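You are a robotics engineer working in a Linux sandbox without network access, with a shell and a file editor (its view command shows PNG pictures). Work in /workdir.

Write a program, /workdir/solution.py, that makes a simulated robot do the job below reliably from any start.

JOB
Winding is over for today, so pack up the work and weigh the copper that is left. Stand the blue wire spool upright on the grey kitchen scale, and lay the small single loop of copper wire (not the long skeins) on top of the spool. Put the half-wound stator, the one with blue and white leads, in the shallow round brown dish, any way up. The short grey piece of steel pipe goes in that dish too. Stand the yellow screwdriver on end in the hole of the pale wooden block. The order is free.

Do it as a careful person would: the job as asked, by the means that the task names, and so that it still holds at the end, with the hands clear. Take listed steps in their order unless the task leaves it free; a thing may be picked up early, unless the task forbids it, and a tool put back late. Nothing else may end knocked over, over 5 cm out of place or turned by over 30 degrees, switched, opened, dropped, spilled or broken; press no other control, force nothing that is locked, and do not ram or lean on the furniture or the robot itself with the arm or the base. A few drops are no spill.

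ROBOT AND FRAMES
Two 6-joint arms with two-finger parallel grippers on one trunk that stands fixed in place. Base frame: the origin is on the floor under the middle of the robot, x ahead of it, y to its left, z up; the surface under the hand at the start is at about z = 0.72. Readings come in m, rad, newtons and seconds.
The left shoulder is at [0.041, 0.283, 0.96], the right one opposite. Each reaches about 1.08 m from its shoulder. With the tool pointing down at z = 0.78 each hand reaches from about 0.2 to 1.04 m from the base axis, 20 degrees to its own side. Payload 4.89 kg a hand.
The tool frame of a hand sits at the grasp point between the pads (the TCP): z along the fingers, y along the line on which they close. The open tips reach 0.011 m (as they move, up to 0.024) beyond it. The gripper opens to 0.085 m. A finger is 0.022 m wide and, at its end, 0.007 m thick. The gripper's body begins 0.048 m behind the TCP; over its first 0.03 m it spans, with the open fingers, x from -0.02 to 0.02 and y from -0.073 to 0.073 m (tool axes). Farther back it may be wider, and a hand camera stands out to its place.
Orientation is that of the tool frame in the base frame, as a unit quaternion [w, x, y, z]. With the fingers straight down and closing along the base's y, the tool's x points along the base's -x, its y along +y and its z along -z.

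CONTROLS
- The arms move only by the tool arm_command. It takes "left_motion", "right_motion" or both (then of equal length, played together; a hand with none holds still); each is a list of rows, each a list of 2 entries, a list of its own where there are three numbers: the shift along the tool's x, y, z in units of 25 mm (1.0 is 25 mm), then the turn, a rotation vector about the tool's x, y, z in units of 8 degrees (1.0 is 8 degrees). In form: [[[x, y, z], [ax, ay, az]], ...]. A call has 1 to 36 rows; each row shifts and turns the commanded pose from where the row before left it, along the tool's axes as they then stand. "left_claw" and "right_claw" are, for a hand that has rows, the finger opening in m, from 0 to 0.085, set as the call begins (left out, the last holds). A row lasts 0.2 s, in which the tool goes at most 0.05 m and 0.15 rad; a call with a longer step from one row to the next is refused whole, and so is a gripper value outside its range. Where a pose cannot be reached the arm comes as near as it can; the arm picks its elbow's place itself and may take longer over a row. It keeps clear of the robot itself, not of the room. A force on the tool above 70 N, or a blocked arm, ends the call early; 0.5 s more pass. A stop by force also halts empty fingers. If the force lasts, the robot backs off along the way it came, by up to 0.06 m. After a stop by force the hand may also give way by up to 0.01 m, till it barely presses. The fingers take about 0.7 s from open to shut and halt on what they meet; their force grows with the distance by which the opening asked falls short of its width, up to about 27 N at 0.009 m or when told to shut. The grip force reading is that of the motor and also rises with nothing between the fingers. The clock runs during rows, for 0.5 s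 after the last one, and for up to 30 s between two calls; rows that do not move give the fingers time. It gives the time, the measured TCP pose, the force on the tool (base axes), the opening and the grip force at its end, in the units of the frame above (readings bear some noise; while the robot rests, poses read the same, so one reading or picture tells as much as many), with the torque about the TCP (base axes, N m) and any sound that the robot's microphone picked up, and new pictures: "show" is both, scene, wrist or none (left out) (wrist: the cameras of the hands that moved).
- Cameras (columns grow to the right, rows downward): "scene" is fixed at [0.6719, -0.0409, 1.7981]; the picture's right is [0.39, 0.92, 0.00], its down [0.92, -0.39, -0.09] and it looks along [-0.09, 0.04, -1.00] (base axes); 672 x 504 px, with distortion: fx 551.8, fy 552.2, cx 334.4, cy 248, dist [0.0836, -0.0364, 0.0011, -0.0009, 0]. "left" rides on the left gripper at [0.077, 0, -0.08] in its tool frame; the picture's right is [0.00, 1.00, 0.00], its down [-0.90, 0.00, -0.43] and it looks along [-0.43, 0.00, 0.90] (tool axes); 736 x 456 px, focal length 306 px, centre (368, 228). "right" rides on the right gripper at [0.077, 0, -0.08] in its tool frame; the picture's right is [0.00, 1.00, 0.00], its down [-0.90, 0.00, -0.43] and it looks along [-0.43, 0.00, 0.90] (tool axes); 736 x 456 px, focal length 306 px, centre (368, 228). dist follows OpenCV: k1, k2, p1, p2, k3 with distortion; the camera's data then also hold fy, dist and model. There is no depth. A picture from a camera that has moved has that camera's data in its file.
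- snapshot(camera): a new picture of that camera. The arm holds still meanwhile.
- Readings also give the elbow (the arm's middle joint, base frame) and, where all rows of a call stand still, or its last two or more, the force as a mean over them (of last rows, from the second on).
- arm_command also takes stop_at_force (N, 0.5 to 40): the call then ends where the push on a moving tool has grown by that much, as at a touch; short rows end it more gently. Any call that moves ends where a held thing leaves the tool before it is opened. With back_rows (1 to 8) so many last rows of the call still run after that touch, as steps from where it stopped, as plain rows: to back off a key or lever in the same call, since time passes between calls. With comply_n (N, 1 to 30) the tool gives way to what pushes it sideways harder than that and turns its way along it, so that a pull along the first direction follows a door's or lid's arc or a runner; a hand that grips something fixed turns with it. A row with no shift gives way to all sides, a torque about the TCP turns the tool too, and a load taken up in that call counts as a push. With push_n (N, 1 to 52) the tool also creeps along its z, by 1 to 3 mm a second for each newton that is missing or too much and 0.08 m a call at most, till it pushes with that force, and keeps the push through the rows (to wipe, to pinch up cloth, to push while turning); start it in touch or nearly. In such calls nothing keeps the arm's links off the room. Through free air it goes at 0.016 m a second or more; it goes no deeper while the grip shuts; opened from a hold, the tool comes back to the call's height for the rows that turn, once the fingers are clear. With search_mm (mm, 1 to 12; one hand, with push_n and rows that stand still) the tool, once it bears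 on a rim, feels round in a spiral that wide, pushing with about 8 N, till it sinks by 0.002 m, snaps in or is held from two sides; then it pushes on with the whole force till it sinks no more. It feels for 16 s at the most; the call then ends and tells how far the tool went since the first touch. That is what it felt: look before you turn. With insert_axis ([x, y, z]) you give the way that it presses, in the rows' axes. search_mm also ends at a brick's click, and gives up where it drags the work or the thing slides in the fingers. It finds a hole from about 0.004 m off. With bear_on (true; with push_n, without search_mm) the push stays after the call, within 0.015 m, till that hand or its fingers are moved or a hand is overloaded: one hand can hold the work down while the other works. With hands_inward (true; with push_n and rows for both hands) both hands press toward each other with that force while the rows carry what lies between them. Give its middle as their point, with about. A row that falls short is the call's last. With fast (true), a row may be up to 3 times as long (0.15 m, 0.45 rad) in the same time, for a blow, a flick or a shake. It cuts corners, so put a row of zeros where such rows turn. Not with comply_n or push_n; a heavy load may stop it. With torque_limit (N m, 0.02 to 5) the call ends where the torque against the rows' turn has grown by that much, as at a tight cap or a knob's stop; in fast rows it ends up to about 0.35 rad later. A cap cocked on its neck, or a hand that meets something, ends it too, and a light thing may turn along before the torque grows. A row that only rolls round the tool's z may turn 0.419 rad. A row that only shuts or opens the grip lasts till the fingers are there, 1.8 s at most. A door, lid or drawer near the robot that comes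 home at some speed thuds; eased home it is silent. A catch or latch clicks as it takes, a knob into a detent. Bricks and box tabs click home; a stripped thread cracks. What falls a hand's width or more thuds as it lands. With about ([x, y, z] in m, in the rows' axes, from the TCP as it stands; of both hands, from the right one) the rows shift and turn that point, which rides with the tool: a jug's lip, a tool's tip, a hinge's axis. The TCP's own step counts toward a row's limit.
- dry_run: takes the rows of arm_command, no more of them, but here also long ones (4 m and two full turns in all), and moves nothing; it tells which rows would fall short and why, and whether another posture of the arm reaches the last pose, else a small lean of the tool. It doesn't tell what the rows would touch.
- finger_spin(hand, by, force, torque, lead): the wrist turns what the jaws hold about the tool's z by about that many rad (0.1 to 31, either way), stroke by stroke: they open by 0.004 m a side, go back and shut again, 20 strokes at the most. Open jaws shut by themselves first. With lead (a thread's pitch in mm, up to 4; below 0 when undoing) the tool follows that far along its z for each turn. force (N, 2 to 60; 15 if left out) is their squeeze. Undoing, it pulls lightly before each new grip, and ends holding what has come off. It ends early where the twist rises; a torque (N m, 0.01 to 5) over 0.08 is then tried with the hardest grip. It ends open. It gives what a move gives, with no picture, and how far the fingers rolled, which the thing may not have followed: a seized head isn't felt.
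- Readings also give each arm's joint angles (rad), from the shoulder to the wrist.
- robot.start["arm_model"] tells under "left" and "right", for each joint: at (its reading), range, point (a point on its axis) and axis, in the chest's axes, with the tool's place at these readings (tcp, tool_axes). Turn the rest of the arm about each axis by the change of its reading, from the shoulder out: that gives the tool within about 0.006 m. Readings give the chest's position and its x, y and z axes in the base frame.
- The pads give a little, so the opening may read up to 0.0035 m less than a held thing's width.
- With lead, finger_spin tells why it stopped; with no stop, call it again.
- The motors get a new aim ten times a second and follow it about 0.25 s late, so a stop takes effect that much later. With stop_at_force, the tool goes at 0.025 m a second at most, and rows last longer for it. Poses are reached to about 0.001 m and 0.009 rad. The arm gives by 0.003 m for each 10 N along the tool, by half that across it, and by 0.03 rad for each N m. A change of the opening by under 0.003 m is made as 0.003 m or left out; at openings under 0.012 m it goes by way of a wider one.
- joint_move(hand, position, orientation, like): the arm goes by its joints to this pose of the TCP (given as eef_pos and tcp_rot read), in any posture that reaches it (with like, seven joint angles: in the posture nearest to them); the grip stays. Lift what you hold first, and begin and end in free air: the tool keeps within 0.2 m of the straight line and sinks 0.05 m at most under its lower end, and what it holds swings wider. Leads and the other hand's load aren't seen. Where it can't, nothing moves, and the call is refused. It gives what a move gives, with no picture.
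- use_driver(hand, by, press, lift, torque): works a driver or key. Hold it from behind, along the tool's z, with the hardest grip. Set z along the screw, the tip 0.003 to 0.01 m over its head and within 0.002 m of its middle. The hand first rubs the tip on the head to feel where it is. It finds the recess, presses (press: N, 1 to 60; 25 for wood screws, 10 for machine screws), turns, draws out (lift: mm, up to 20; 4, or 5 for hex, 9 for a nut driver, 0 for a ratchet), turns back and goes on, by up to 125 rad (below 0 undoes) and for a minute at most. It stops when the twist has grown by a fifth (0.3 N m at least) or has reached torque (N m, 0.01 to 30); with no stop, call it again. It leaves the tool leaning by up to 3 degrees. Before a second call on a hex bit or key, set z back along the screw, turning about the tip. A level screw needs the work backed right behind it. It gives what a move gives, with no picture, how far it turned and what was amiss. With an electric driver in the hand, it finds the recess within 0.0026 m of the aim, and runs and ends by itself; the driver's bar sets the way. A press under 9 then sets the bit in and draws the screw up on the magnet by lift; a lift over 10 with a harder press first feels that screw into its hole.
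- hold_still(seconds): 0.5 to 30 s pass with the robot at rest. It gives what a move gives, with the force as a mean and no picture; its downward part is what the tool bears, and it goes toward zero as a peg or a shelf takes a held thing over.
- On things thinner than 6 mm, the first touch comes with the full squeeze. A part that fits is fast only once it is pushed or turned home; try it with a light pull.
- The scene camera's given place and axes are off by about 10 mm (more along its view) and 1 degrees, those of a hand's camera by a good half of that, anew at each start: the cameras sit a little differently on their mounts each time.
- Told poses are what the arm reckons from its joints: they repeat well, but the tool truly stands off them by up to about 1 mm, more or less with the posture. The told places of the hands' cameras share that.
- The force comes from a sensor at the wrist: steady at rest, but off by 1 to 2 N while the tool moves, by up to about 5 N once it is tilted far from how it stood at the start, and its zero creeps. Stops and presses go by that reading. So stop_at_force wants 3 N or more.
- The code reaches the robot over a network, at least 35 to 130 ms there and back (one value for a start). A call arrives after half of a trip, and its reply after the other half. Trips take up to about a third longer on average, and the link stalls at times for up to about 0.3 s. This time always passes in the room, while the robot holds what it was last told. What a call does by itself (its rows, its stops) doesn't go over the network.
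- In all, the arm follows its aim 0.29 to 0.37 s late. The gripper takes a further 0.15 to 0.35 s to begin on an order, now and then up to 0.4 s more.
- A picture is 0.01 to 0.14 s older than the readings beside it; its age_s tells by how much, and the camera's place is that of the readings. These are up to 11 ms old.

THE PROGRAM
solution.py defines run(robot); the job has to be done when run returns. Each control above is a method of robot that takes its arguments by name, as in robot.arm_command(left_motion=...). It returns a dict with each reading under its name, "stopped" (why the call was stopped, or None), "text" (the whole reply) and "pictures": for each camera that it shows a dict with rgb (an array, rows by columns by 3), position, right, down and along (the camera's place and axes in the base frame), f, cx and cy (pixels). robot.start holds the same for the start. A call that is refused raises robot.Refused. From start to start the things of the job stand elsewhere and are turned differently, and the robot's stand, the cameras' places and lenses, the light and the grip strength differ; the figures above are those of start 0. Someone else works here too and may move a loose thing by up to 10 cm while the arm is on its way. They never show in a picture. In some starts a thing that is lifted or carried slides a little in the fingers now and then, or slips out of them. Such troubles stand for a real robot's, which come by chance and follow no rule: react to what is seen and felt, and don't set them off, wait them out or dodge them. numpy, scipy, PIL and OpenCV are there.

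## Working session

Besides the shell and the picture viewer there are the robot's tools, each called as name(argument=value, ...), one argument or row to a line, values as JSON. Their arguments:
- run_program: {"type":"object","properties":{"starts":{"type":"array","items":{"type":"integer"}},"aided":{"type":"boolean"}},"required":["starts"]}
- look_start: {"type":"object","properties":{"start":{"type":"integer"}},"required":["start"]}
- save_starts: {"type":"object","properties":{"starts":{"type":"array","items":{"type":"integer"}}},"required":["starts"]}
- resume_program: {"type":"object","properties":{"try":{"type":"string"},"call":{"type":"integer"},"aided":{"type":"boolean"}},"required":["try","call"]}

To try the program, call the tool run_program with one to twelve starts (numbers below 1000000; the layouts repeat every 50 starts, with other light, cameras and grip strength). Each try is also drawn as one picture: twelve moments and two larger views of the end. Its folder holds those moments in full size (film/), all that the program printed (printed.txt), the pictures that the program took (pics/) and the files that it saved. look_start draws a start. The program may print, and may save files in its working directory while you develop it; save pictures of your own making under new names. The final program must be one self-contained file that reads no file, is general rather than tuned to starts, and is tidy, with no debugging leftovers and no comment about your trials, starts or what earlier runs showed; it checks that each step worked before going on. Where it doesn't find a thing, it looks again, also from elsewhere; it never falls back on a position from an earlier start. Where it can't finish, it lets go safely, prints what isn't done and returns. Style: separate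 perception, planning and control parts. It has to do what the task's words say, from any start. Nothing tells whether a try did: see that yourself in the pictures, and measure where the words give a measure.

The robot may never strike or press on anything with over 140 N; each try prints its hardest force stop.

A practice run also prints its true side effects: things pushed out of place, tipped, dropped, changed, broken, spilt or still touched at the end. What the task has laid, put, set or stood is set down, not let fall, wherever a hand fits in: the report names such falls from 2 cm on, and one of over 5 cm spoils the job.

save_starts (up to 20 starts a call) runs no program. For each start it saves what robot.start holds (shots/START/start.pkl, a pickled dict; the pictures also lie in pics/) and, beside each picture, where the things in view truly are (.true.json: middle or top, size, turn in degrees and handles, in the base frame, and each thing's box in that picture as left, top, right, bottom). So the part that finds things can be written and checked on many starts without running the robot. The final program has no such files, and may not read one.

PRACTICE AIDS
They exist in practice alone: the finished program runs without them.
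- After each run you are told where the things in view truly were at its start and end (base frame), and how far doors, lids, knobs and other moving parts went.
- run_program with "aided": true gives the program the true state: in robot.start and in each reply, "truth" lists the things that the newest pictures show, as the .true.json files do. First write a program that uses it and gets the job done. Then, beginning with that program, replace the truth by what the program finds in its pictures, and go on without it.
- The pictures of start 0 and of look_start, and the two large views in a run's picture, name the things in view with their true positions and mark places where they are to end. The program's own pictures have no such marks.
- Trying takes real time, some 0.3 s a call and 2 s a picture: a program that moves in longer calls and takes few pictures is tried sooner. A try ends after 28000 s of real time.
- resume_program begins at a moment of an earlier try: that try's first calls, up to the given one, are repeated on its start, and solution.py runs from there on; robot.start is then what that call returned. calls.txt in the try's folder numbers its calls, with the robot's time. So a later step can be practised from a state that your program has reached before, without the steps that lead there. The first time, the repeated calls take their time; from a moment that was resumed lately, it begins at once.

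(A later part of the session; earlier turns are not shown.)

```bash
cd /workdir; cat src/d_solid.py src/e_control.py
```

```text
# ---------------------------------------------------------------- bodies in space

@dataclass
class Strand:
    """A line in a body's own frame that shows a tint, or edges at `radius` to both sides of it."""
    cue: str
    points: np.ndarray
    tangents: np.ndarray
    radius: float
    weight: float


def strand(cue, *paths, radius=0.0, weight=1.0, count=16):
    """Evenly spaced points along paths that are given in millimetres."""
    points, tangents = [], []
    for path in map(np.asarray, paths):
        lengths = np.r_[0, np.cumsum(np.linalg.norm(np.diff(path, axis=0), axis=1))]
        knots = np.stack([np.interp(np.linspace(0, lengths[-1], count + 1), lengths, c) for c in path.T], axis=1)
        points.append((knots[1:] + knots[:-1]) / 2000)
        tangents.append(unit(np.diff(knots, axis=0)))
    return Strand(cue, np.vstack(points), np.vstack(tangents), radius / 1000, weight)


def ring(radius, height):
    return np.c_[circle(radius), np.full(49, height)]


def spine(start, end):
    return (0, 0, start), (0, 0, end)


# The stator's frame sits half way along its shaft, with z toward the long end and x toward the blue lead.
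BLUE_LEAD = ((29.5, -0.5, -6), (29, -2, 5), (28, -4, 20), (25.5, -6.5, 35), (20, -9, 47), (12, -11, 53),
             (3, -12, 59), (-3, -12, 66), (-10, -8, 74), (-13, -1, 78), (-9, 4, 74), (-3, 3, 67), (0, 2, 61))
WHITE_LEADS = (((-27, -6, 5), (-34, -10, 17), (-38, -12, 30), (-37, -11, 45), (-29, -10, 58), (-18, -7, 67)),
               ((-24, -6, 10), (-26, -7, 22), (-28, -5, 35), (-26, -2, 48), (-20, -1, 58), (-10, 0, 64)))
STATOR = [
    strand("blue streak", BLUE_LEAD, count=30, weight=2), strand("white", *WHITE_LEADS, count=8, weight=0.5),
    strand("copper", ring(29, -15)), strand("edge", spine(-10, 58), radius=6.2, count=8),
    strand("edge", ring(51.3, -19), count=24), strand("edge", spine(-40, -19), radius=51.8, count=3, weight=0.5)]
STATOR_HULL = np.vstack([ring(51, -18), ring(51, -41), ring(7, -60), ring(7, 60)]) / 1000

# The screwdriver's frame sits at its tip, with z toward the handle.
SCREWDRIVER = [
    strand("black", spine(150, 173), count=6), strand("amber", spine(179, 191), spine(100, 144), count=6),
    strand("edge", spine(148, 177), radius=10.2, count=6), strand("edge", spine(112, 145), radius=9.4, count=6),
    strand("edge", spine(44, 92), radius=3.7, count=8), strand("edge", spine(3, 40), radius=1.8, count=8)]


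def body_maps(view, body, blur):
    """The cues that a body needs, widened by `blur` pixels, and where the view is clear."""
    maps = picture_cues(cv2.GaussianBlur(view.rgb, (0, 0), 0.6), {line.cue for line in body})
    kernel = cv2.getStructuringElement(cv2.MORPH_ELLIPSE, (2 * int(blur) + 1,) * 2)
    clear = view.clear()
    for name, image in maps.items():
        if name == "edge":
            maps[name] = cv2.GaussianBlur(image, (0, 0), blur) * clear[..., None]
        else:
            maps[name] = cv2.GaussianBlur(cv2.dilate(image, kernel), (0, 0), blur) * clear
    return maps, clear


def body_scores(body, views, cue_maps, points, rotations):
    """The weighted geometric mean of the strands' matches, for each pose."""
    total = 0.0
    for line in body:
        places = points[:, None] + line.points @ rotations.transpose(0, 2, 1)
        tangents = line.tangents @ rotations.transpose(0, 2, 1)
        matches, weights = 0.01, 0.2
        for view, (maps, clear) in zip(views, cue_maps):
            if line.cue == "edge":
                side = line.radius * unit(np.cross(tangents, places - view.position))
                outline = np.hstack([places + side, places - side])
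                pixels = view.project(outline)
                step = unit(view.project(outline + 0.001 * np.hstack([tangents, tangents])) - pixels)
                twice = np.stack([step[..., 0] ** 2 - step[..., 1] ** 2, -2 * step[..., 0] * step[..., 1]], axis=-1)
                match = (sample(maps["edge"], pixels) * twice).sum(axis=-1)
            else:
                pixels = view.project(places)
                match = sample(maps[line.cue], pixels)
            matches, weights = matches + match.mean(axis=1), weights + sample(clear, pixels).mean(axis=1)
        total = total + line.weight * np.log(np.clip(matches / weights, 0, 1) + 0.05)
    return np.exp(total / sum(line.weight for line in body))


def scattered(points, rotations, random, shift, twist):
    """The poses, each shifted and twisted at random in its own axes."""
    shifts, twists = random.normal(size=(2, len(points), 3))
    return (points + np.einsum("nij,nj->ni", rotations, shifts * shift),
            rotations @ Rotation.from_rotvec(twists * twist, degrees=True).as_matrix())


def fit_body(body, views, points, rotations, shifts=(1, 1, 1), twists=(1, 1, 1)):
    """Breed the given poses, on ever sharper cues, into the one that best matches the views.

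    `shifts` and `twists` tell along and about which of its own axes the body is free.
    """
    random = np.random.default_rng(0)
    for blur, shift, twist, kept in ((4, 0.004, 8, 100), (2, 0.002, 4, 30), (1, 0.0007, 1.5, 10)):
        cue_maps = [body_maps(view, body, blur) for view in views]
        for _ in range(8):
            scores = body_scores(body, views, cue_maps, points, rotations)
            best = np.argsort(-scores)[:kept]
            parents = np.resize(best, 500)
            spread = np.r_[np.zeros(kept), random.uniform(0.1, 1.3, 500 - kept)][:, None]
            points, rotations = scattered(points[parents], rotations[parents], random,
                                          spread * shift * shifts, spread * twist * twists)
    return Sighting(points[0], rotations[0], float(scores.max()))


def find_stator(views, centre, half, support, count=2):
    """Try resting poses whose blue lead runs through a thin blue streak of some picture."""
    random = np.random.default_rng(0)
    lead, tries = STATOR[0].points, 30000 // len(views)
    points, rotations = [], []
    for view in views:
        pixels = np.argwhere(body_maps(view, STATOR[:1], 0.5)[0]["blue streak"] > 0.5)[:, ::-1]
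        pixels = pixels[np.abs(view.on_plane(pixels, support + 0.09) - centre)[:, :2].max(axis=1) < half + 0.08]
        if len(pixels):
            tilts = np.where(random.random(tries) < 0.6, 24, random.uniform(0, 130, tries))
            angles = np.c_[random.uniform(0, 360, tries), tilts, random.uniform(0, 360, tries)]
            turned = Rotation.from_euler("ZYZ", angles, degrees=True).as_matrix()
            offsets = np.einsum("nij,nj->ni", turned, random.choice(lead, tries))
            heights = support - (turned[:, 2] @ STATOR_HULL.T).min(axis=1) + offsets[:, 2]
            points.append(view.on_plane(random.choice(pixels, tries), heights[:, None]) - offsets)
            rotations.append(turned)
    if not points:
        return []
    points, rotations = np.vstack(points), np.vstack(rotations)
    tinted = [line for line in STATOR if line.cue != "edge"]
    rough = body_scores(tinted, views, [body_maps(view, tinted, 5) for view in views], points, rotations)
    sightings = []
    for _ in range(count):
        near = np.linalg.norm(points - points[rough.argmax()], axis=1) < 0.06
        best = np.argsort(-rough * near)[:500]
        sightings.append(fit_body(STATOR, views, points[best], rotations[best]))
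        rough[near] = 0
    return best_first(sightings)


def fit_body_near(body, views, pose, shift, twist, count=3000):
    """Fit a body that may be off a pose by so much along and about each of its axes."""
    points, rotations = scattered(np.tile(pose.point, (count, 1)), np.tile(pose.axes, (count, 1, 1)),
                                  np.random.default_rng(0), shift, twist)
    return fit_body(body, views, points, rotations, np.sign(shift), np.sign(twist))


def find_lying_screwdriver(views, centre, half, support):
    """Its outline gives the rough place; the fit in space allows for an end that is propped up."""
    sightings = []
    for flat in find_shape(SHAPES["screwdriver"], views, centre, half, support, count=2):
        rough = Pose(flat.place([0.097, 0, 0]), tool_axes(-flat.axes[:, 0], flat.axes[:, 1]))
        sightings.append(fit_body_near(SCREWDRIVER, views, rough, (0.008, 0.003, 0.004), (1.5, 4, 0)))
    return best_first(sightings)


def find_held_screwdriver(views, expected):
    """The fingers keep it in their middle plane, in which it may have slid or swung."""
    return fit_body_near(SCREWDRIVER, views, expected, (0.02, 0, 0.012), (0, 9, 0))


def find_standing_screwdriver(views, pivot):
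    """The best match among the leans at which its shaft runs through `pivot`, inside the bore."""
    leans = itertools.product(range(0, 360, 3), np.arange(0, 36, 1.5), (0,))
    rotations = np.repeat(Rotation.from_euler("ZYZ", list(leans), degrees=True).as_matrix(), 3, axis=0)
    points = pivot - rotations[:, :, 2] * np.resize([0.014, 0.018, 0.022], len(rotations))[:, None]
    scores = body_scores(SCREWDRIVER, views, [body_maps(view, SCREWDRIVER, 1.5) for view in views], points, rotations)
    return Sighting(points[scores.argmax()], rotations[scores.argmax()], float(scores.max()))


# ---------------------------------------------------------------- things by name

# The match from which a sighting counts as the thing itself.
SURE = {"spool": 0.5, "scale": 0.6, "dish": 0.58, "block": 0.58, "loop": 0.56, "pipe": 0.56, "stator": 0.5,
        "screwdriver": 0.42}


def find(name, views, centre, half, support):
    """Sightings of a thing that rests at the height `support`, in a square about `centre`."""
    if name == "stator":
        return find_stator(views, centre, half, support)
    if name == "screwdriver":
        return find_lying_screwdriver(views, centre, half, support)
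    return find_shape(SHAPES[name], views, centre, half, support)


def match_in_place(name, view, sighting):
    """How well a new view shows a thing where it was last seen."""
    if name in SHAPES and name != "screwdriver":
        return match_shape(SHAPES[name], [view], sighting.point, 0.005, sighting.point[2], 0.001,
                           sighting.yaw + np.arange(-3, 4))[0].score
    body = STATOR if name == "stator" else SCREWDRIVER
    points, rotations = scattered(np.tile(sighting.point, (1000, 1)), np.tile(sighting.axes, (1000, 1, 1)),
                                  np.random.default_rng(0), 0.002, 0.7)
    return body_scores(body, [view], [body_maps(view, body, 1)], points, rotations).max()


# ======================================================================
# Control
# ======================================================================

WIDE_OPEN = 0.085
STILL = [[0.0, 0.0, 0.0], [0.0, 0.0, 0.0]]


class Setback(Exception):
    """Something went wrong that a new attempt may mend."""


def tip_reach(opening):
    """How far the finger tips stand out beyond the tool's origin."""
    return 0.0242 - 0.0132 * (opening / WIDE_OPEN) ** 3


def rows_along(poses, pace, twist=7.0):
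    """Rows that lead from each pose straight to the next, by at most `pace` and `twist` a row."""
    rows = []
    for start, end in itertools.pairwise(poses):
        shift, rotation = start.local(end.point), start.turn_to(end)
        count = int(max(np.linalg.norm(shift) / pace, np.linalg.norm(rotation) / twist)) + 1
        for k in range(count):
            done = Rotation.from_rotvec(rotation * k / count, degrees=True)
            rows.append([(done.inv().apply(shift) / count / 0.025).tolist(), (rotation / count / 8).tolist()])
    return rows


@dataclass
class Load:
    """What a hand holds: its hull in tool axes, the openings that it fills, and the way it has come."""
    hull: np.ndarray
    widths: tuple
    trail: list


class Hand:
    """One arm with its gripper and camera."""

    def __init__(self, robot, side, readings):
        self.robot, self.side, self.readings = robot, side, readings
        self.outward = 1 if side == "left" else -1
        self.mount_error = np.zeros(6)
        self.load = None

    @property
    def pose(self):
        w, x, y, z = self.readings[f"{self.side}_tcp_rot"]
        return Pose(np.array(self.readings[f"{self.side}_eef_pos"]), Rotation.from_quat([x, y, z, w]).as_matrix())

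    @property
    def width(self):
        return self.readings[f"{self.side}_width"]

    def is_at(self, pose):
        return (np.linalg.norm(self.pose.point - pose.point) < 0.008
                and np.linalg.norm(self.pose.turn_to(pose)) < 4)

    def hulls(self):
        """Convex bodies that cover the fingers and what they hold."""
        half, pose = self.width / 2, self.pose
        pad = np.array(list(itertools.product((-0.012, 0.012), (half - 0.001, half + 0.013),
                                              (-0.02, tip_reach(self.width) + 0.001))))
        links = np.array([(x, y, z) for x in (-0.02, 0.02) for y, z in (
            (half, -0.022), (half + 0.022, -0.016), (half + 0.04, -0.04), (0, -0.06), (0.075, -0.06))])
        bodies = [body * [1, side, 1] for body in (pad, links) for side in (1, -1)]
        return [pose.place(body) for body in bodies + ([self.load.hull] if self.load else [])]

    def view(self, hidden=()):
        """A new picture, in which the hand's own fingers and the `hidden` bodies are masked."""
        view = View(self.side, self.robot.snapshot(camera=self.side)["pictures"][self.side], self.hulls() + list(hidden))
        view.mount(self.mount_error)
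        return view

    def reaches(self, poses):
        rows = rows_along([self.pose, *poses], pace=0.12, twist=25)
        return len(rows) <= 36 and "fall short" not in self.robot.dry_run(**{f"{self.side}_motion": rows})["text"]

    def play(self, rows, opening=None, touch=None):
        """Run the rows. Tells whether a push of `touch` newtons ended them."""
        options = {f"{self.side}_claw": opening, "stop_at_force": touch}
        options = {name: value for name, value in options.items() if value is not None}
        for first in range(0, len(rows), 36):
            self.readings.update(self.robot.arm_command(**{f"{self.side}_motion": rows[first:first + 36]}, **options))
            stopped = self.readings["stopped"]
            self.check_load(stopped)
            if stopped and "as was asked" not in stopped:
                raise Setback(f"the {self.side} arm was stopped: {stopped}")
            if stopped:
                return True
        return False

    def check_load(self, stopped):
        if self.load and ("left the tool" in (stopped or "") or self.width < self.load.widths[0]):
            self.load = None
            raise Setback("it slipped out of the fingers")

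    def feel(self, *poses, touch, pace=0.003, opening=None):
        """Move through the poses till something is touched, and tell whether it was."""
        if self.load:
            self.load.trail += [self.pose, *poses[:-1]]
        return self.play(rows_along([self.pose, *poses], pace), opening, touch)

    def move(self, *poses, touch=None, pace=0.04, opening=None):
        """Move through the poses; with `touch`, slowly and giving up at anything in the way."""
        if self.feel(*poses, touch=touch, pace=pace, opening=opening):
            raise Setback("something was in the way")
        if not self.is_at(poses[-1]):
            raise Setback("a pose was out of reach")

    def approach(self, pose, opening=None):
        """Come as near to a pose as the arm can, and settle."""
        self.play(rows_along([self.pose, pose], 0.04) + [STILL] * 2, opening)

    def rest(self, seconds=1.0):
        """Hold still, and give the mean force on the tool."""
        self.readings.update(self.robot.hold_still(seconds=seconds))
        self.check_load(self.readings["stopped"])
        return np.array(self.readings[f"{self.side}_force"])

    def grip(self, opening, widths, hull):
        """Close on a thing that should leave the fingers between `widths` apart."""
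        self.play([STILL] * 8, opening)
        if not widths[0] <= self.width <= widths[1]:
            raise Setback(f"the fingers closed to {self.width * 1000:.0f} mm")
        self.load = Load(self.pose.local(hull), widths, [])

    def open(self, opening):
        self.load = None
        self.play([STILL] * 7, opening)
```

```bash
cd /workdir; cat src/f_plan.py dev/z_log.py
```

```text
# ======================================================================
# Planning
# ======================================================================

# The radius and the height of each thing as it stands or lies.
SIZES = {"spool": (0.063, 0.088), "scale": (0.11, 0.018), "dish": (0.101, 0.04), "block": (0.07, 0.045),
         "loop": (0.041, 0.008), "pipe": (0.022, 0.017), "stator": (0.055, 0.135), "screwdriver": (0.1, 0.022)}
# For things that others can rest on: how far from their middle, and how high over their foot.
TOPS = {"spool": (0.05, 0.088), "scale": (0.095, 0.018), "dish": (0.09, 0.007), "block": (0.06, 0.045)}
WORK_CENTRE, WORK_HALF = np.array([0.62, 0.0, 0.0]), 0.46
# Views of the left hand, mirrored for the right: aim x, aim y, distance, tool yaw, slant of the sight line.
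SURVEY = ((0.40, 0.14, 0.38, 0, 0), (0.52, 0.08, 0.30, -80, 20), (0.62, 0.16, 0.36, 60, 15),
          (0.76, 0.06, 0.30, 0, 38), (0.78, 0.10, 0.34, -70, 15), (0.82, 0.14, 0.36, 0, 5))


class Bench:
    """Knows where things are, and moves the hands about to find out."""

    def __init__(self, robot):
        readings = dict(robot.start)
        self.hands = [Hand(robot, side, readings) for side in ("left", "right")]
        self.table = NOMINAL_TABLE
        self.overview = []
        self.seen = {}
        self.expected = {}

    @property
    def travel_height(self):
        return self.table + 0.24

    def other(self, hand):
        return self.hands[hand is self.hands[0]]

    def hands_for(self, point):
        """Both hands, the one on the point's side first."""
        return self.hands if point[1] > -0.03 else self.hands[::-1]

    def rise(self, hand):
        if hand.pose.point[2] < self.travel_height - 0.01:
            hand.approach(hand.pose.at_height(self.travel_height))

    def park(self, hand):
        aside = Pose(np.array([0.45, 0.47 * hand.outward, self.table + 0.3]), downward())
        if not hand.is_at(aside):
            self.rise(hand)
            hand.approach(aside, WIDE_OPEN)

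    def call(self, hand):
        """Make room for this hand, unless the other one is busy."""
        if not self.other(hand).load:
            self.park(self.other(hand))

    def look(self, hand, aim, distance, yaw, slant):
        """A view of `aim` along a line that slants toward the heading `yaw`."""
        axes = downward(yaw, slant - 13)
        pose = Pose(aim - distance * downward(yaw, slant)[:, 2] - axes @ CAMERA_IN_TOOL, axes)
        self.call(hand)
        if hand.pose.point[2] < self.table + 0.16:
            self.rise(hand)
        hand.approach(pose, WIDE_OPEN)
        return hand.view(self.other(hand).hulls() if self.other(hand).load else ())

    def survey(self, hands, variation=0):
        """Look over the whole bench; each variation does it from other places."""
        self.overview = []
        for hand in hands:
            for x, y, distance, yaw, slant in SURVEY:
                aim = np.array([x - 0.04 * variation, (y + 0.1 * variation) * hand.outward, self.table])
                self.overview.append(self.look(hand, aim, distance + 0.04 * variation, yaw * hand.outward, slant))

    def start(self):
        """Survey the bench, calibrate the cameras on it, and note where the large things are."""
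        self.survey(self.hands[::-1])
        errors, self.table = calibrate(self.overview)
        for hand in self.hands:
            hand.mount_error = errors[hand.side]
        for name in ("spool", "scale", "dish", "block", "stator"):
            for sighting in self.clues(name)[:1]:
                if sighting.score >= SURE[name]:
                    self.seen[name] = sighting

    def clues(self, name):
        """The places where the overview shows something like this thing."""
        if name == "stator":
            return find_stator(self.overview, WORK_CENTRE, WORK_HALF, self.table, count=3)
        return find_shape(SHAPES[name], self.overview, WORK_CENTRE, WORK_HALF, self.table, count=5)

    def foot(self, name):
        """The height on which a level thing rests."""
        return self.seen[name].point[2] - SHAPES[name].rise

    def support(self, name, point):
        """The height of what the named thing would rest on at this point."""
        return max([self.table] + [self.foot(base) + height for base, (radius, height) in TOPS.items()
                                   if base in self.seen and base != name and (name not in TOPS or name == "spool")
                                   and level_distance(point, self.seen[base].point) < radius])

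    def examine(self, name, point, hand):
        """Look closely about a point, and give the best sighting of the thing there, if any."""
        distance = 0.25 if name in ("pipe", "loop") else 0.29 if name in ("stator", "spool", "screwdriver") else 0.35
        angles = ((-55, 5), (0, 10), (55, 5)) if name == "pipe" else ((-55, 22), (0, 8), (55, 22))
        aim = at_height(point, self.support(name, point) + SIZES[name][1] / 2)
        views = [self.look(hand, aim, distance, yaw * hand.outward, slant) for yaw, slant in angles]
        supports = {self.support(name, place) for place in level_grid(point, 0.12, 0, 0.02).reshape(-1, 3)}
        sightings = [sighting for support in supports for sighting in find(name, views, point, 0.125, support)
                     if name in ("stator", "screwdriver") or self.support(name, sighting.point) == support]
        return next((sighting for sighting in best_first(sightings) if sighting.score >= SURE[name]), None)

    def places_for(self, name, hands):
        """Where to look for a thing: where it should be, then wherever a survey shows its like."""
        if name in self.expected:
            yield self.expected.pop(name)
        elif name in self.seen:
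            yield self.seen[name].point
        else:
            yield from (clue.point for clue in self.clues(name)[:2])
        for variation in (0, 1):
            print(f"Looking over the bench for the {name}.")
            self.survey(hands, variation)
            yield from (clue.point for clue in self.clues(name)[:3])

    def locate(self, name):
        free = [hand for hand in self.hands if not hand.load]
        for point in self.places_for(name, free):
            hand = next(hand for hand in self.hands_for(point) if hand in free)
            sighting = self.examine(name, point, hand)
            if sighting and level_distance(middle_of(name, sighting), point) > 0.04:
                sighting = self.examine(name, middle_of(name, sighting), hand)
            if sighting:
                self.seen[name] = sighting
                return sighting
        raise Setback(f"the {name} was not found")

    def still_there(self, name, hand):
        return match_in_place(name, hand.view(), self.seen[name]) >= 0.8 * SURE[name]

    def clear_height(self, name, start, end):
        """The height at which the foot of a carried thing passes over all that is on its way."""
        tops = [self.support(other, sighting.point) + SIZES[other][1] for other, sighting in self.seen.items()
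                if other != name and distance_to_way(middle_of(other, sighting), start, end) < SIZES[other][0] + 0.07]
        return max(tops + [self.table + 0.025]) + 0.016


def middle_of(name, sighting):
    return sighting.place([0, 0, 0.097]) if name == "screwdriver" else sighting.point


class Transfer:
    """One thing that is to be taken up and set down on or in a target."""
    thing = target = goal = None
    opening = None          # of the fingers, to pass round the thing
    squeeze = 0.0           # the opening that is asked for to hold it
    widths = None           # between which the fingers stand while they hold it
    hang = 0.028            # how far its foot is under the tool's origin
    hover = 0.07            # how far above the grasp the hand takes its last look
    touch = 4               # the force at which a guarded move stops
    stays_visible = True

    def __init__(self, bench):
        self.bench, self.hand = bench, None
        self.misses = []

    def grasps(self, thing, hand):
        """Tool poses at which the hand can take the thing, best first."""
        raise NotImplementedError

    def hull(self, thing):
        """Points about the thing as it lies."""
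        raise NotImplementedError

    def drop_pose(self, target, held):
        """The tool's pose when the thing rests at its goal, given the pose in which it is carried."""
        raise NotImplementedError

    def is_done(self):
        raise NotImplementedError

    def carried(self, thing, grasp):
        """The tool's pose once the thing is ready to be lifted."""
        return grasp

    def lift(self, thing, hand):
        hand.move(self.carried(thing, hand.pose).shifted(0.02 * UP), pace=0.004)

    def route(self, held, drop):
        """The way from where the thing was taken to just above its goal."""
        height = self.bench.clear_height(self.thing, held.point, drop.point) + self.hang
        height = max(height, held.point[2], drop.point[2] + 0.018)
        return [held.at_height(height), drop.at_height(height)]

    def plan(self, thing, target):
        """The first hand and grasp that reach all the way, leaving out those that have failed here."""
        point = middle_of(self.thing, thing)
        self.misses = [miss for miss in self.misses if level_distance(miss[0], point) < 0.01]
        choices = [(hand, number, grasp) for hand in self.bench.hands_for(point)
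                   for number, grasp in enumerate(self.grasps(thing, hand))]
        for hand, number, grasp in sorted(choices, key=lambda c: sum(m[1:] == c[:2] for m in self.misses)):
            self.bench.call(hand)
            held = self.carried(thing, grasp)
            drop = self.drop_pose(target, held)
            if hand.reaches([self.overhead(grasp), grasp, *self.route(held, drop), drop]):
                self.misses.append((point, hand, number))
                return hand, grasp
        raise Setback("no hand reaches it")

    def overhead(self, grasp):
        return grasp.at_height(max(grasp.point[2] + self.hover, self.bench.table + 0.17))

    def take(self, thing, hand, grasp):
        hand.move(self.overhead(grasp), opening=self.opening)
        hand.move(grasp.shifted(-self.hover * grasp.axes[:, 2]), touch=self.touch)
        if not self.bench.still_there(self.thing, hand):
            raise Setback("it is no longer where it was seen")
        self.reach_in(hand, grasp)
        hand.grip(self.squeeze, self.widths, self.hull(thing))

    def reach_in(self, hand, grasp):
        if hand.feel(grasp, touch=self.touch) and np.linalg.norm(hand.pose.point - grasp.point) > 0.005:
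            raise Setback("the fingers met something above it")

    def carry(self, hand):
        """Bring the thing over its goal, and find the target anew if it has been moved meanwhile."""
        held = hand.pose
        for _ in range(2):
            drop = self.drop_pose(self.bench.seen[self.target], held)
            route = self.route(held, drop)
            hand.move(*route, touch=self.touch + 2)
            if self.bench.still_there(self.target, hand):
                return drop
            hand.move(route[0], touch=self.touch + 2)
            self.bench.locate(self.target)
            self.bench.call(hand)
        raise Setback(f"the {self.target} is not where it was seen")

    def set_down(self, hand, drop):
        if not hand.feel(drop.shifted(-0.02 * UP), touch=self.touch) or hand.pose.point[2] > drop.point[2] + 0.02:
            raise Setback("it did not come to rest at the height of its goal")

    def release(self, hand):
        hand.open(self.opening)
        hand.approach(hand.pose.shifted(-0.05 * hand.pose.axes[:, 2]))

    def perform(self):
        target = self.bench.locate(self.target)
        thing = self.bench.locate(self.thing)
        self.hand, grasp = self.plan(thing, target)
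        self.take(thing, self.hand, grasp)
        self.misses.pop()
        self.lift(thing, self.hand)
        self.set_down(self.hand, self.carry(self.hand))
        self.let_go()

    def let_go(self):
        """Leave the thing where the hand is, and draw back."""
        hand, self.hand = self.hand, None
        self.bench.expected[self.thing] = hand.pose.point
        self.release(hand)
        self.bench.rise(hand)

    def back_out(self):
        """After a setback: put the thing back the way it came, if it is still held, and draw back."""
        hand = self.hand
        if hand and hand.load and hand.load.trail:
            try:
                way = hand.load.trail[::-1]
                hand.move(*way[:-1], way[-1].shifted(0.015 * UP))
                hand.feel(way[-1].shifted(-0.01 * UP), touch=self.touch)
            except Setback as trouble:
                print(f"While putting the {self.thing} back, {trouble}.")
        if hand:
            self.let_go()


def both_ways(yaw):
    """The two tool yaws that close along the same line, the lesser turn first."""
    return sorted((wrap(yaw), wrap(yaw + 180)), key=abs)


class PipeIntoDish(Transfer):
    thing, target, goal = "pipe", "dish", "the pipe in the dish"
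    opening, widths = 0.027, (0.0125, 0.0195)
    stays_visible = False

    def grasps(self, thing, hand):
        return [Pose(thing.point + 0.02 * UP, downward(yaw)) for yaw in both_ways(thing.yaw)]

    def hull(self, thing):
        return cylinder(thing.place([-0.022, 0, 0]), thing.place([0.022, 0, 0]), 0.009)

    def drop_pose(self, target, held):
        """Near the wall, which leaves the middle to the stator."""
        return Pose(at_height(target.point + 0.058 * X, self.bench.table + 0.037), downward())

    def is_done(self):
        return level_distance(self.bench.locate("pipe").point, self.bench.seen["dish"].point) < 0.085


class StatorIntoDish(Transfer):
    """Takes it by the shaft, beside the leads, and rights it on its stub before lifting."""
    thing, target, goal = "stator", "dish", "the stator in the dish"
    opening, widths = 0.05, (0.0105, 0.016)
    hang, touch = 0.106, 5

    def grasps(self, thing, hand):
        shaft = thing.axes[:, 2]
        level = np.cross(UP, shaft) if shaft[2] < 0.97 else thing.axes[:, 1]
        choices = [tool_axes(-(1 - share) * shaft - share * UP, side * closing)
                   for closing in (thing.axes[:, 1], level) for share in (0, 0.5, 1) for side in (1, -1)]
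        return [Pose(thing.place([0, 0, 0.038]) - 0.008 * axes[:, 2], axes)
                for axes in sorted(choices, key=lambda axes: axes[1, 1] < 0) if axes[2, 2] < -0.8]

    def hull(self, thing):
        return np.vstack([thing.place(STATOR_HULL), cylinder(thing.place([0, 0, -0.04]), thing.point, 0.056)])

    @staticmethod
    def righting(thing, grasp):
        tilt = angle_between(thing.axes[:, 2], UP)
        axis = np.cross(thing.axes[:, 2], UP)
        return grasp.arc(axis, tilt if tilt < 40 else 0, thing.place([0, 0, -0.06]))

    def carried(self, thing, grasp):
        return self.righting(thing, grasp)[-1]

    def lift(self, thing, hand):
        way = [pose.shifted(0.002 * UP) for pose in self.righting(thing, hand.pose)]
        hand.move(*way, way[-1].shifted(0.02 * UP), pace=0.004)

    def drop_pose(self, target, held):
        """A little off the middle, away from the pipe."""
        pipe = self.bench.seen.get("pipe", target)
        shaft = target.point + 0.012 * unit(at_height(target.point - pipe.point, 0))
        return Pose(at_height(shaft - 0.008 * held.axes[:, 2], self.bench.table + 0.004 + self.hang), held.axes)

    def is_done(self):
        core = self.bench.locate("stator").place([0, 0, -0.03])
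        return level_distance(core, self.bench.seen["dish"].point) < 0.055 and core[2] < self.bench.table + 0.065


class SpoolOntoScale(Transfer):
    """Takes it with one finger in its hole and the other on the rim of its upper flange."""
    thing, target, goal = "spool", "scale", "the spool on the scale"
    opening, widths = 0.066, (0.045, 0.058)
    hang, touch = 0.088, 5
    off_centre = 0.0365
    empty_force = np.zeros(3)

    def grasps(self, thing, hand):
        return [Pose(thing.point + side * self.off_centre * heading(yaw + 90), downward(yaw))
                for side in (hand.outward, -hand.outward) for yaw in (0, 35, -35)]

    def hull(self, thing):
        return cylinder(thing.point, thing.point - self.hang * UP, 0.065)

    def reach_in(self, hand, grasp):
        self.empty_force = hand.rest()
        super().reach_in(hand, grasp)

    def lift(self, thing, hand):
        """Ease it off the cloth, which clings to it, and draw it out from under its neighbours."""
        for rise in (0.003, 0.001, 0.001, 0.002):
            hand.move(hand.pose.shifted(rise * UP))
            hand.rest(5)
        for _ in range(2):
            hand.move(hand.pose.shifted(0.004 * UP), pace=0.002)
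            hand.rest()
        way = unit(at_height(self.pan() - thing.point, 0))
        hand.move(hand.pose.shifted(0.025 * way + 0.006 * UP), pace=0.002, touch=self.touch)
        if level_distance(hand.rest(), self.empty_force) > 2:
            raise Setback("it is caught on something")
        hand.move(hand.pose.shifted(0.025 * way + 0.016 * UP), pace=0.003, touch=self.touch)

    def pan(self):
        """The middle of the scale's pan, clear of its display and its button."""
        return at_height(self.bench.seen["scale"].place([0.022, 0, 0]), self.bench.table + TOPS["scale"][1])

    def drop_pose(self, target, held):
        closing = held.axes[:, 1] * np.sign(held.axes[:, 1] @ (held.point - self.bench.seen["spool"].point))
        return Pose(self.pan() + self.hang * UP + self.off_centre * closing, held.axes)

    def release(self, hand):
        """It can wedge on the finger in its hole: push the finger through till its weight is gone."""
        if hand.load:
            hand.approach(hand.pose.shifted(-0.003 * UP))
        hand.open(self.opening)
        resting = hand.pose
        for _ in range(4):
            hand.feel(resting.shifted(-0.008 * UP), touch=25)
            hand.feel(resting.shifted(0.009 * UP), touch=25)
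            if hand.rest()[2] > self.empty_force[2] - 3:
                break
        hand.feel(resting.shifted(0.04 * UP), touch=4)

    def is_done(self):
        spool = self.bench.locate("spool")
        return level_distance(spool.point, self.pan()) < 0.025


class LoopOntoSpool(Transfer):
    """Takes it across its width with a light squeeze, the finger tips just clear of its support."""
    thing, target, goal = "loop", "spool", "the wire loop on the spool"
    opening, squeeze, widths = 0.068, 0.04, (0.03, 0.055)
    hang, touch = 0.024, 3

    def grasps(self, thing, hand):
        return [Pose(thing.place([-0.004, 0, tip_reach(self.squeeze)]), downward(yaw)) for yaw in both_ways(thing.yaw)]

    def hull(self, thing):
        return cylinder(thing.place([-0.04, 0, 0]), thing.place([0.04, 0, 0]), 0.001)

    def reach_in(self, hand, grasp):
        growth = tip_reach(self.squeeze) - tip_reach(self.opening)
        hand.move(grasp.shifted(0.004 * UP), touch=self.touch, pace=0.004)
        if hand.feel(grasp.shifted(-0.014 * UP), touch=self.touch, pace=0.0015):
            hand.move(hand.pose.shifted((growth + 0.001) * UP))
        else:
            hand.move(grasp)

    def drop_pose(self, target, held):
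        return Pose(target.point + self.hang * UP, downward())

    def is_done(self):
        return level_distance(self.bench.locate("loop").point, self.bench.seen["spool"].point) < 0.025


class ScrewdriverIntoBlock(Transfer):
    """Sets it in tip first, and leans it on the rim before letting go: from upright it can topple out."""
    thing, target, goal = "screwdriver", "block", "the screwdriver in the block"
    opening, widths = 0.04, (0.015, 0.0245)
    tip = np.array([-0.135, 0, 0.017])      # in tool axes
    bore_depth, rest_lean = 0.034, 25
    rounds = 0

    def grasps(self, thing, hand):
        handle = thing.axes[:, 2]
        axes = tool_axes(-UP, np.cross(-UP, handle))
        choices = [turn(axes[:, 1], lean) @ axes for lean in (0, 12, -12)]
        return [Pose(thing.place([0, 0, -self.tip[0]]) - self.tip[2] * axes[:, 2], axes) for axes in choices]

    def hull(self, thing):
        return cylinder(thing.point, thing.place([0, 0, 0.194]), 0.002)

    def pivot(self):
        """The middle of the bore."""
        return at_height(self.bench.seen["block"].point, self.bench.table + TOPS["block"][1] - self.bore_depth / 2)

    def drop_pose(self, target, held):
        """The fingers level and pointing toward the robot, the tip on the floor of the bore."""
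        axes = downward(0, -90)
        return Pose(self.pivot() - self.bore_depth / 2 * UP - axes @ self.tip, axes)

    def route(self, held, drop):
        height = drop.point[2] + self.bore_depth + 0.03
        beside = Pose(at_height(drop.point + 0.12 * X, height + 0.02), downward())
        return [held.at_height(height), beside, Pose(beside.point, drop.axes), drop.at_height(height)]

    def watch(self, observer, yaws):
        """Views of the bore and what is above it, from the observer's side."""
        return [self.bench.look(observer, self.pivot() + 0.05 * UP, 0.36, yaw * observer.outward, 40) for yaw in yaws]

    def carry(self, hand):
        """Bring it over the bore, and aim its tip with the other hand's camera."""
        drop = self.drop_pose(None, None)
        hand.move(*self.route(hand.pose, drop), pace=0.02)
        for _ in range(4):
            views = self.watch(self.bench.other(hand), (-90,))
            block = find("block", views, self.pivot(), 0.125, self.bench.table)[0]
            self.bench.seen["block"] = block if block.score >= SURE["block"] else self.bench.locate("block")
            pose = hand.pose
            held = find_held_screwdriver(views, Pose(pose.place(self.tip), tool_axes(UP, pose.axes[:, 1])))
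            if held.score < SURE["screwdriver"]:
                continue
            self.tip = pose.local(held.point)
            tilt = np.cross(held.axes[:, 2], UP)
            upright = pose.turned(turn(tilt, angle_between(held.axes[:, 2], UP)), held.point)
            drop = upright.shifted(self.pivot() - self.bore_depth / 2 * UP - held.point)
            if level_distance(held.point, self.pivot()) < 0.0025 and np.linalg.norm(tilt) < 0.04:
                return drop
            hand.move(drop.shifted((self.bore_depth + 0.025) * UP), pace=0.01)
        raise Setback("its tip could not be aimed at the bore")

    def set_down(self, hand, drop):
        hand.move(drop.at_height(hand.pose.point[2]))
        super().set_down(hand, drop)
        lifted = hand.pose.shifted(0.002 * UP)
        hand.move(lifted, *lifted.arc(np.cross(UP, lifted.axes[:, 2]), self.rest_lean, self.pivot()), pace=0.004)
        hand.feel(hand.pose.shifted(-0.012 * unit(hand.pose.place([0, 0, self.tip[2]]) - self.pivot())),
                  touch=3, pace=0.0015)

    def perform(self):
        self.tip = ScrewdriverIntoBlock.tip
        super().perform()

    def is_done(self):
        views = self.watch(self.bench.hands_for(self.pivot())[1], (-90, -60))
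        return find_standing_screwdriver(views, self.pivot()).score >= 0.4


ATTEMPTS = 6


def accomplish(transfer, check_first):
    """Try till the transfer is seen to be done, and tell whether it is."""
    for attempt in range(ATTEMPTS):
        try:
            if attempt or not check_first:
                transfer.perform()
            if transfer.is_done():
                return True
            print(f"The {transfer.thing} has not ended where it should.")
        except Setback as trouble:
            print(f"Setback with the {transfer.thing}: {trouble}.")
            transfer.back_out()
    return False


def run(robot):
    bench = Bench(robot)
    transfers = [kind(bench) for kind in (PipeIntoDish, StatorIntoDish, SpoolOntoScale, LoopOntoSpool,
                                          ScrewdriverIntoBlock)]
    done = []
    try:
        bench.start()
        for transfer in transfers:
            if accomplish(transfer, check_first=False):
                done.append(transfer)
        for hand in bench.hands:
            bench.park(hand)
    except (Setback, robot.Refused) as trouble:
        print(f"Giving up: {trouble}.")
    missing = [transfer.goal for transfer in transfers if transfer not in done]
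    print(f"Not done: {', '.join(missing)}." if missing else "The job is done.")


# ---- dev only
import pickle
LOG, TRUTH = [], {}
NAME={'spool':'blue wire spool','scale':'kitchen scale','dish':'ceiling fan cover','block':'pale winding stand','loop':'small copper coil','pipe':'pipe drift','screwdriver':'taped screwdriver','stator':'half-wound stator'}
TAG=['start']
class Spy:
    def __init__(s, robot): s.r = robot; s.start = robot.start; s.Refused = robot.Refused; s.clock = 0
    def __getattr__(s, k):
        f = getattr(s.r, k)
        def g(**a):
            r = f(**a)
            for t in r.get('truth') or []: TRUTH[t['name']] = t
            s.clock = r.get('clock', s.clock)
            if k == 'snapshot': s.pic = r['pictures'][a['camera']]; s.vis = [t['name'] for t in r.get('truth') or []]
            else: CALLS.append((TAG[0], k, {x: (len(y) if isinstance(y, list) else y) for x, y in a.items()}, {x: y for x, y in r.items() if x not in ('pictures', 'truth')}))
            return r
        return g
CALLS = []
def wrapm(cls, name, after=None, tag=None):
    f = getattr(cls, name) if cls else globals()[name]
    def g(*a, **k):
        old = TAG[0]
        if tag: TAG[0] = tag(*a)
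        try:
            r = f(*a, **k)
            if after: after(r, *a)
            return r
        finally: TAG[0] = old
    if cls: setattr(cls, name, g)
    else: globals()[name] = g
def logview(v, hand, *a):
    pic = dict(hand.robot.pic); pic['rgb'] = cv2.imencode('.png', pic['rgb'])[1]
    LOG.append(dict(tag=TAG[0], side=hand.side, pic=pic, p=hand.pose.point, R=hand.pose.axes, w=hand.width, blockers=v.blockers, truth=dict(TRUTH), seen=hand.robot.vis, clock=hand.robot.clock))
def err(name, s):
    t = TRUTH.get(NAME[name])
    if not t: return ' @%.0f,%.0f' % tuple(middle_of(name, s)[:2] * 1e3)
    e = (middle_of(name, s) - t['centre']) * 1e3
    return '(%.0f,%.0f%s)' % (e[0], e[1], ',%.0f' % e[2] if name in ('stator', 'screwdriver') else '')
say = lambda *a: print(*a, end=' ')
wrapm(Hand, 'view', logview)
wrapm(Bench, 'survey', tag=lambda *a: 'survey')
wrapm(Bench, 'examine', lambda r, b, n, *a: say('%s %.2f%s' % (n, r.score, err(n, r)) if r else n + ' NONE'), lambda b, n, *a: 'ex_' + n)
wrapm(Bench, 'still_there', tag=lambda b, n, *a: 'st_' + n)
wrapm(ScrewdriverIntoBlock, 'watch', tag=lambda *a: 'watch')
wrapm(None, 'match_in_place', lambda r, n, *a: say('in:%.2f' % r))
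wrapm(None, 'find_held_screwdriver', lambda r, *a: say('held %.2f%s' % (r.score, err('screwdriver', r))))
wrapm(None, 'find_standing_screwdriver', lambda r, *a: say('stand %.2f %.0f' % (r.score, angle_between(r.axes[:, 2], UP))))
wrapm(None, 'accomplish', lambda r, t, *a: print('=> %s t%.0f' % (r, t.bench.hands[0].robot.clock)))
wrapm(Hand, 'grip', lambda r, h, *a: say('%s w%.1f' % (h.side[0].upper(), h.width * 1e3)))
wrapm(Transfer, 'set_down', lambda r, t, h, d: say('dz%.0f' % ((h.pose.point - d.point)[2] * 1e3)))
CAL = []
wrapm(None, 'calibrate', lambda r, *a: (CAL.append(r), print('table %.4f' % r[1])))
_run = run
def run(robot):
    try: _run(Spy(robot))
    finally: pickle.dump(dict(views=LOG, calls=CALLS, cal=CAL), open('log.pkl', 'wb'))
```

```bash
cd /workdir; cat runs/021_start0/printed.txt; ls runs/021_start0 runs/021_start0/pics | head -30; cat dev/lg.py; cat dev/t0.py | head -40
```

```text
table 0.7216
dish 0.72(-0,-0) pipe 0.61(0,-0) in:0.66 R w16.1 in:0.66 dz-2 pipe 0.62(-1,1) => True t158
dish 0.73(-0,-0) stator 0.67(0,2,1) Setback with the stator: a pose was out of reach.
dish 0.73(-0,-0) stator 0.67(-0,1,1) Setback with the stator: a pose was out of reach.
dish 0.73(-0,-0) stator 0.68(0,1,1) Setback with the stator: a pose was out of reach.
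dish 0.73(-0,-0) stator 0.68(-0,1,0) Setback with the stator: a pose was out of reach.
dish 0.73(-0,-0) stator 0.67(0,1,1) in:0.56 L w12.9 in:0.63 dz0 stator 0.60(-1,1,2) => True t401
scale 0.77(-1,1) spool 0.75(-1,1) in:0.73 L w53.2 in:0.59 dz-1 spool 0.70(-1,1) => True t530
spool 0.72(-1,1) loop 0.67(1,0) in:0.70 L w40.9 in:0.66 dz-3 loop NONE Looking over the bench for the loop.
loop 0.66(0,0) The loop has not ended where it should.
spool 0.71(-1,1) loop 0.66(0,0) in:0.69 L w40.9 in:0.66 dz-3 loop NONE Looking over the bench for the loop.
loop 0.65(0,-1) The loop has not ended where it should.
spool 0.71(-0,1) loop 0.66(0,-1) in:0.67 L w40.9 in:0.67 dz-3 loop NONE Looking over the bench for the loop.
loop 0.65(1,-1) The loop has not ended where it should.
spool 0.71(-1,1) loop 0.66(1,0) in:0.69 L w40.9 in:0.66 dz-3 loop NONE Looking over the bench for the loop.
loop 0.66(0,-1) The loop has not ended where it should.
spool 0.72(-0,1) loop 0.67(0,-1) in:0.68 L w40.9 in:0.66 dz-3 loop NONE Looking over the bench for the loop.
loop 0.66(0,-1) The loop has not ended where it should.
spool 0.71(-0,1) loop 0.66(0,-1) in:0.71 L w40.9 in:0.67 dz-3 loop NONE Looking over the bench for the loop.
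loop 0.66(1,-1) The loop has not ended where it should.
=> False t1400
block 0.76(-0,-0) screwdriver 0.84(-3,-1,0) in:0.78 R w22.0 held 0.26(1,-0,4) held 0.26(0,0,1) held 0.24(2,0,4) held 0.23(1,0,5) Setback with the screwdriver: its tip could not be aimed at the bore.
While putting the screwdriver back, a pose was out of reach.
block 0.76(-0,-0) screwdriver 0.84(-1,-2,-0) screwdriver 0.84(-2,-2,0) in:0.76 Setback with the screwdriver: the fingers met something above it.
block 0.76(-0,-0) screwdriver 0.83(-1,-1,-0) in:0.79 Setback with the screwdriver: the fingers met something above it.
block 0.76(-0,-0) screwdriver 0.83(-1,-1,0) in:0.76 Setback with the screwdriver: the fingers met something above it.
block 0.76(-0,-0) screwdriver 0.83(-1,-1,-0) screwdriver 0.84(-1,-2,-0) in:0.76 Setback with the screwdriver: the fingers met something above it.
block 0.76(-0,-0) screwdriver 0.83(-1,-1,0) in:0.79 Setback with the screwdriver: the fingers met something above it.
=> False t1724
Not done: the wire loop on the spool, the screwdriver in the block.
runs/021_start0:
calls.txt
film
film.png
log.pkl
pics
printed.txt
solution.py

runs/021_start0/pics:
000_left.json
000_left.png
000_right.json
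000_right.png
000_scene.json
000_scene.png
003_right.json
003_right.png
006_right.json
006_right.png
009_right.json
009_right.png
011_right.json
011_right.png
014_right.json
014_right.png
016_right.json
016_right.png
020_left.json
020_left.png
import pickle,cv2,numpy as np,sys
def load(run):
    L=pickle.load(open(f'/workdir/runs/{run}/log.pkl','rb'))
    for e in L:
        e['pic']['rgb']=cv2.imdecode(e['pic']['rgb'],1); e['run']=run
    return L
def sheet(ims,cols,scale=1.0,out='/tmp/m.png'):
    h=max(i.shape[0] for i in ims); w=max(i.shape[1] for i in ims)
    M=np.zeros(((len(ims)+cols-1)//cols*h,cols*w,3),np.uint8)
    for k,i in enumerate(ims): M[k//cols*h:k//cols*h+i.shape[0],k%cols*w:k%cols*w+i.shape[1]]=i
    if scale!=1: M=cv2.resize(M,None,fx=scale,fy=scale,interpolation=cv2.INTER_AREA if scale<1 else cv2.INTER_CUBIC)
    cv2.imwrite(out,M[...,::-1])
def lab(im,t,s=0.6):
    im=np.ascontiguousarray(im).copy(); cv2.putText(im,t,(4,int(28*s)),0,s,(0,255,0),2 if s>0.5 else 1); return im
if __name__=='__main__':
    ims=[]
    for a in sys.argv[3:]:
        run,tags=a.split(':')
        L=load(run)
        for t in tags.split(','):
            ims+=[lab(e['pic']['rgb'],run+' '+t) for e in L if e['tag']==t]
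    sheet(ims,int(sys.argv[1]),float(sys.argv[2]))
import sys,time; sys.path.insert(0,'dev')
from lg import *
exec(''.join(open('src/'+f).read() for f in ['a_geometry.py','b_views.py']))
np.set_printoptions(precision=2,suppress=True,linewidth=200)
def fingers(p,R,w):
    out=[]
    for s in (-1,1):
        pad=[(x,s*(w/2+y),z) for x in (-.012,.012) for y in (-.001,.013) for z in (-.02,0.025-0.014*(w/.085)**2)]
        link=[(x,s*y,z) for x in (-.02,.02) for y,z in ((w/2,-.02),(w/2+.022,-.012),(w/2+.04,-.04),(0.0,-.06),(.075,-.06))]
        out+=[p+np.array(b)@R.T for b in (pad,link)]
    return out
def view(e): return View(e['side'],e['pic'],fingers(e['p'],e['R'],e['w']))
if __name__=='__main__':
  cal={}
  for r in ['006_start1','006_start4','006_start5','006_start17']:
    L=load(r); t=time.time(); V=[view(e) for e in L if e['tag'].startswith('survey')]
    m,z=calibrate(V); cal[r]=(m,z); print(r,m['left']*1e3,m['right']*1e3,round(z,4),round(time.time()-t,1))
  pickle.dump(cal,open('/tmp/cal.pkl','wb'))
  ims=[]
  for e in L:
    if e['tag'] in ('survey2','pipe_lift','sp_pre','co_lift','st_pre'):
        v=view(e); v.mount(m[v.side]); k=v.clear(); im=e['pic']['rgb'].copy(); im[...,1]=np.where(k<.5,np.minimum(255,im[...,1].astype(int)+70),im[...,1]); ims.append(im[200:])
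  sheet(ims,2,0.9)
```

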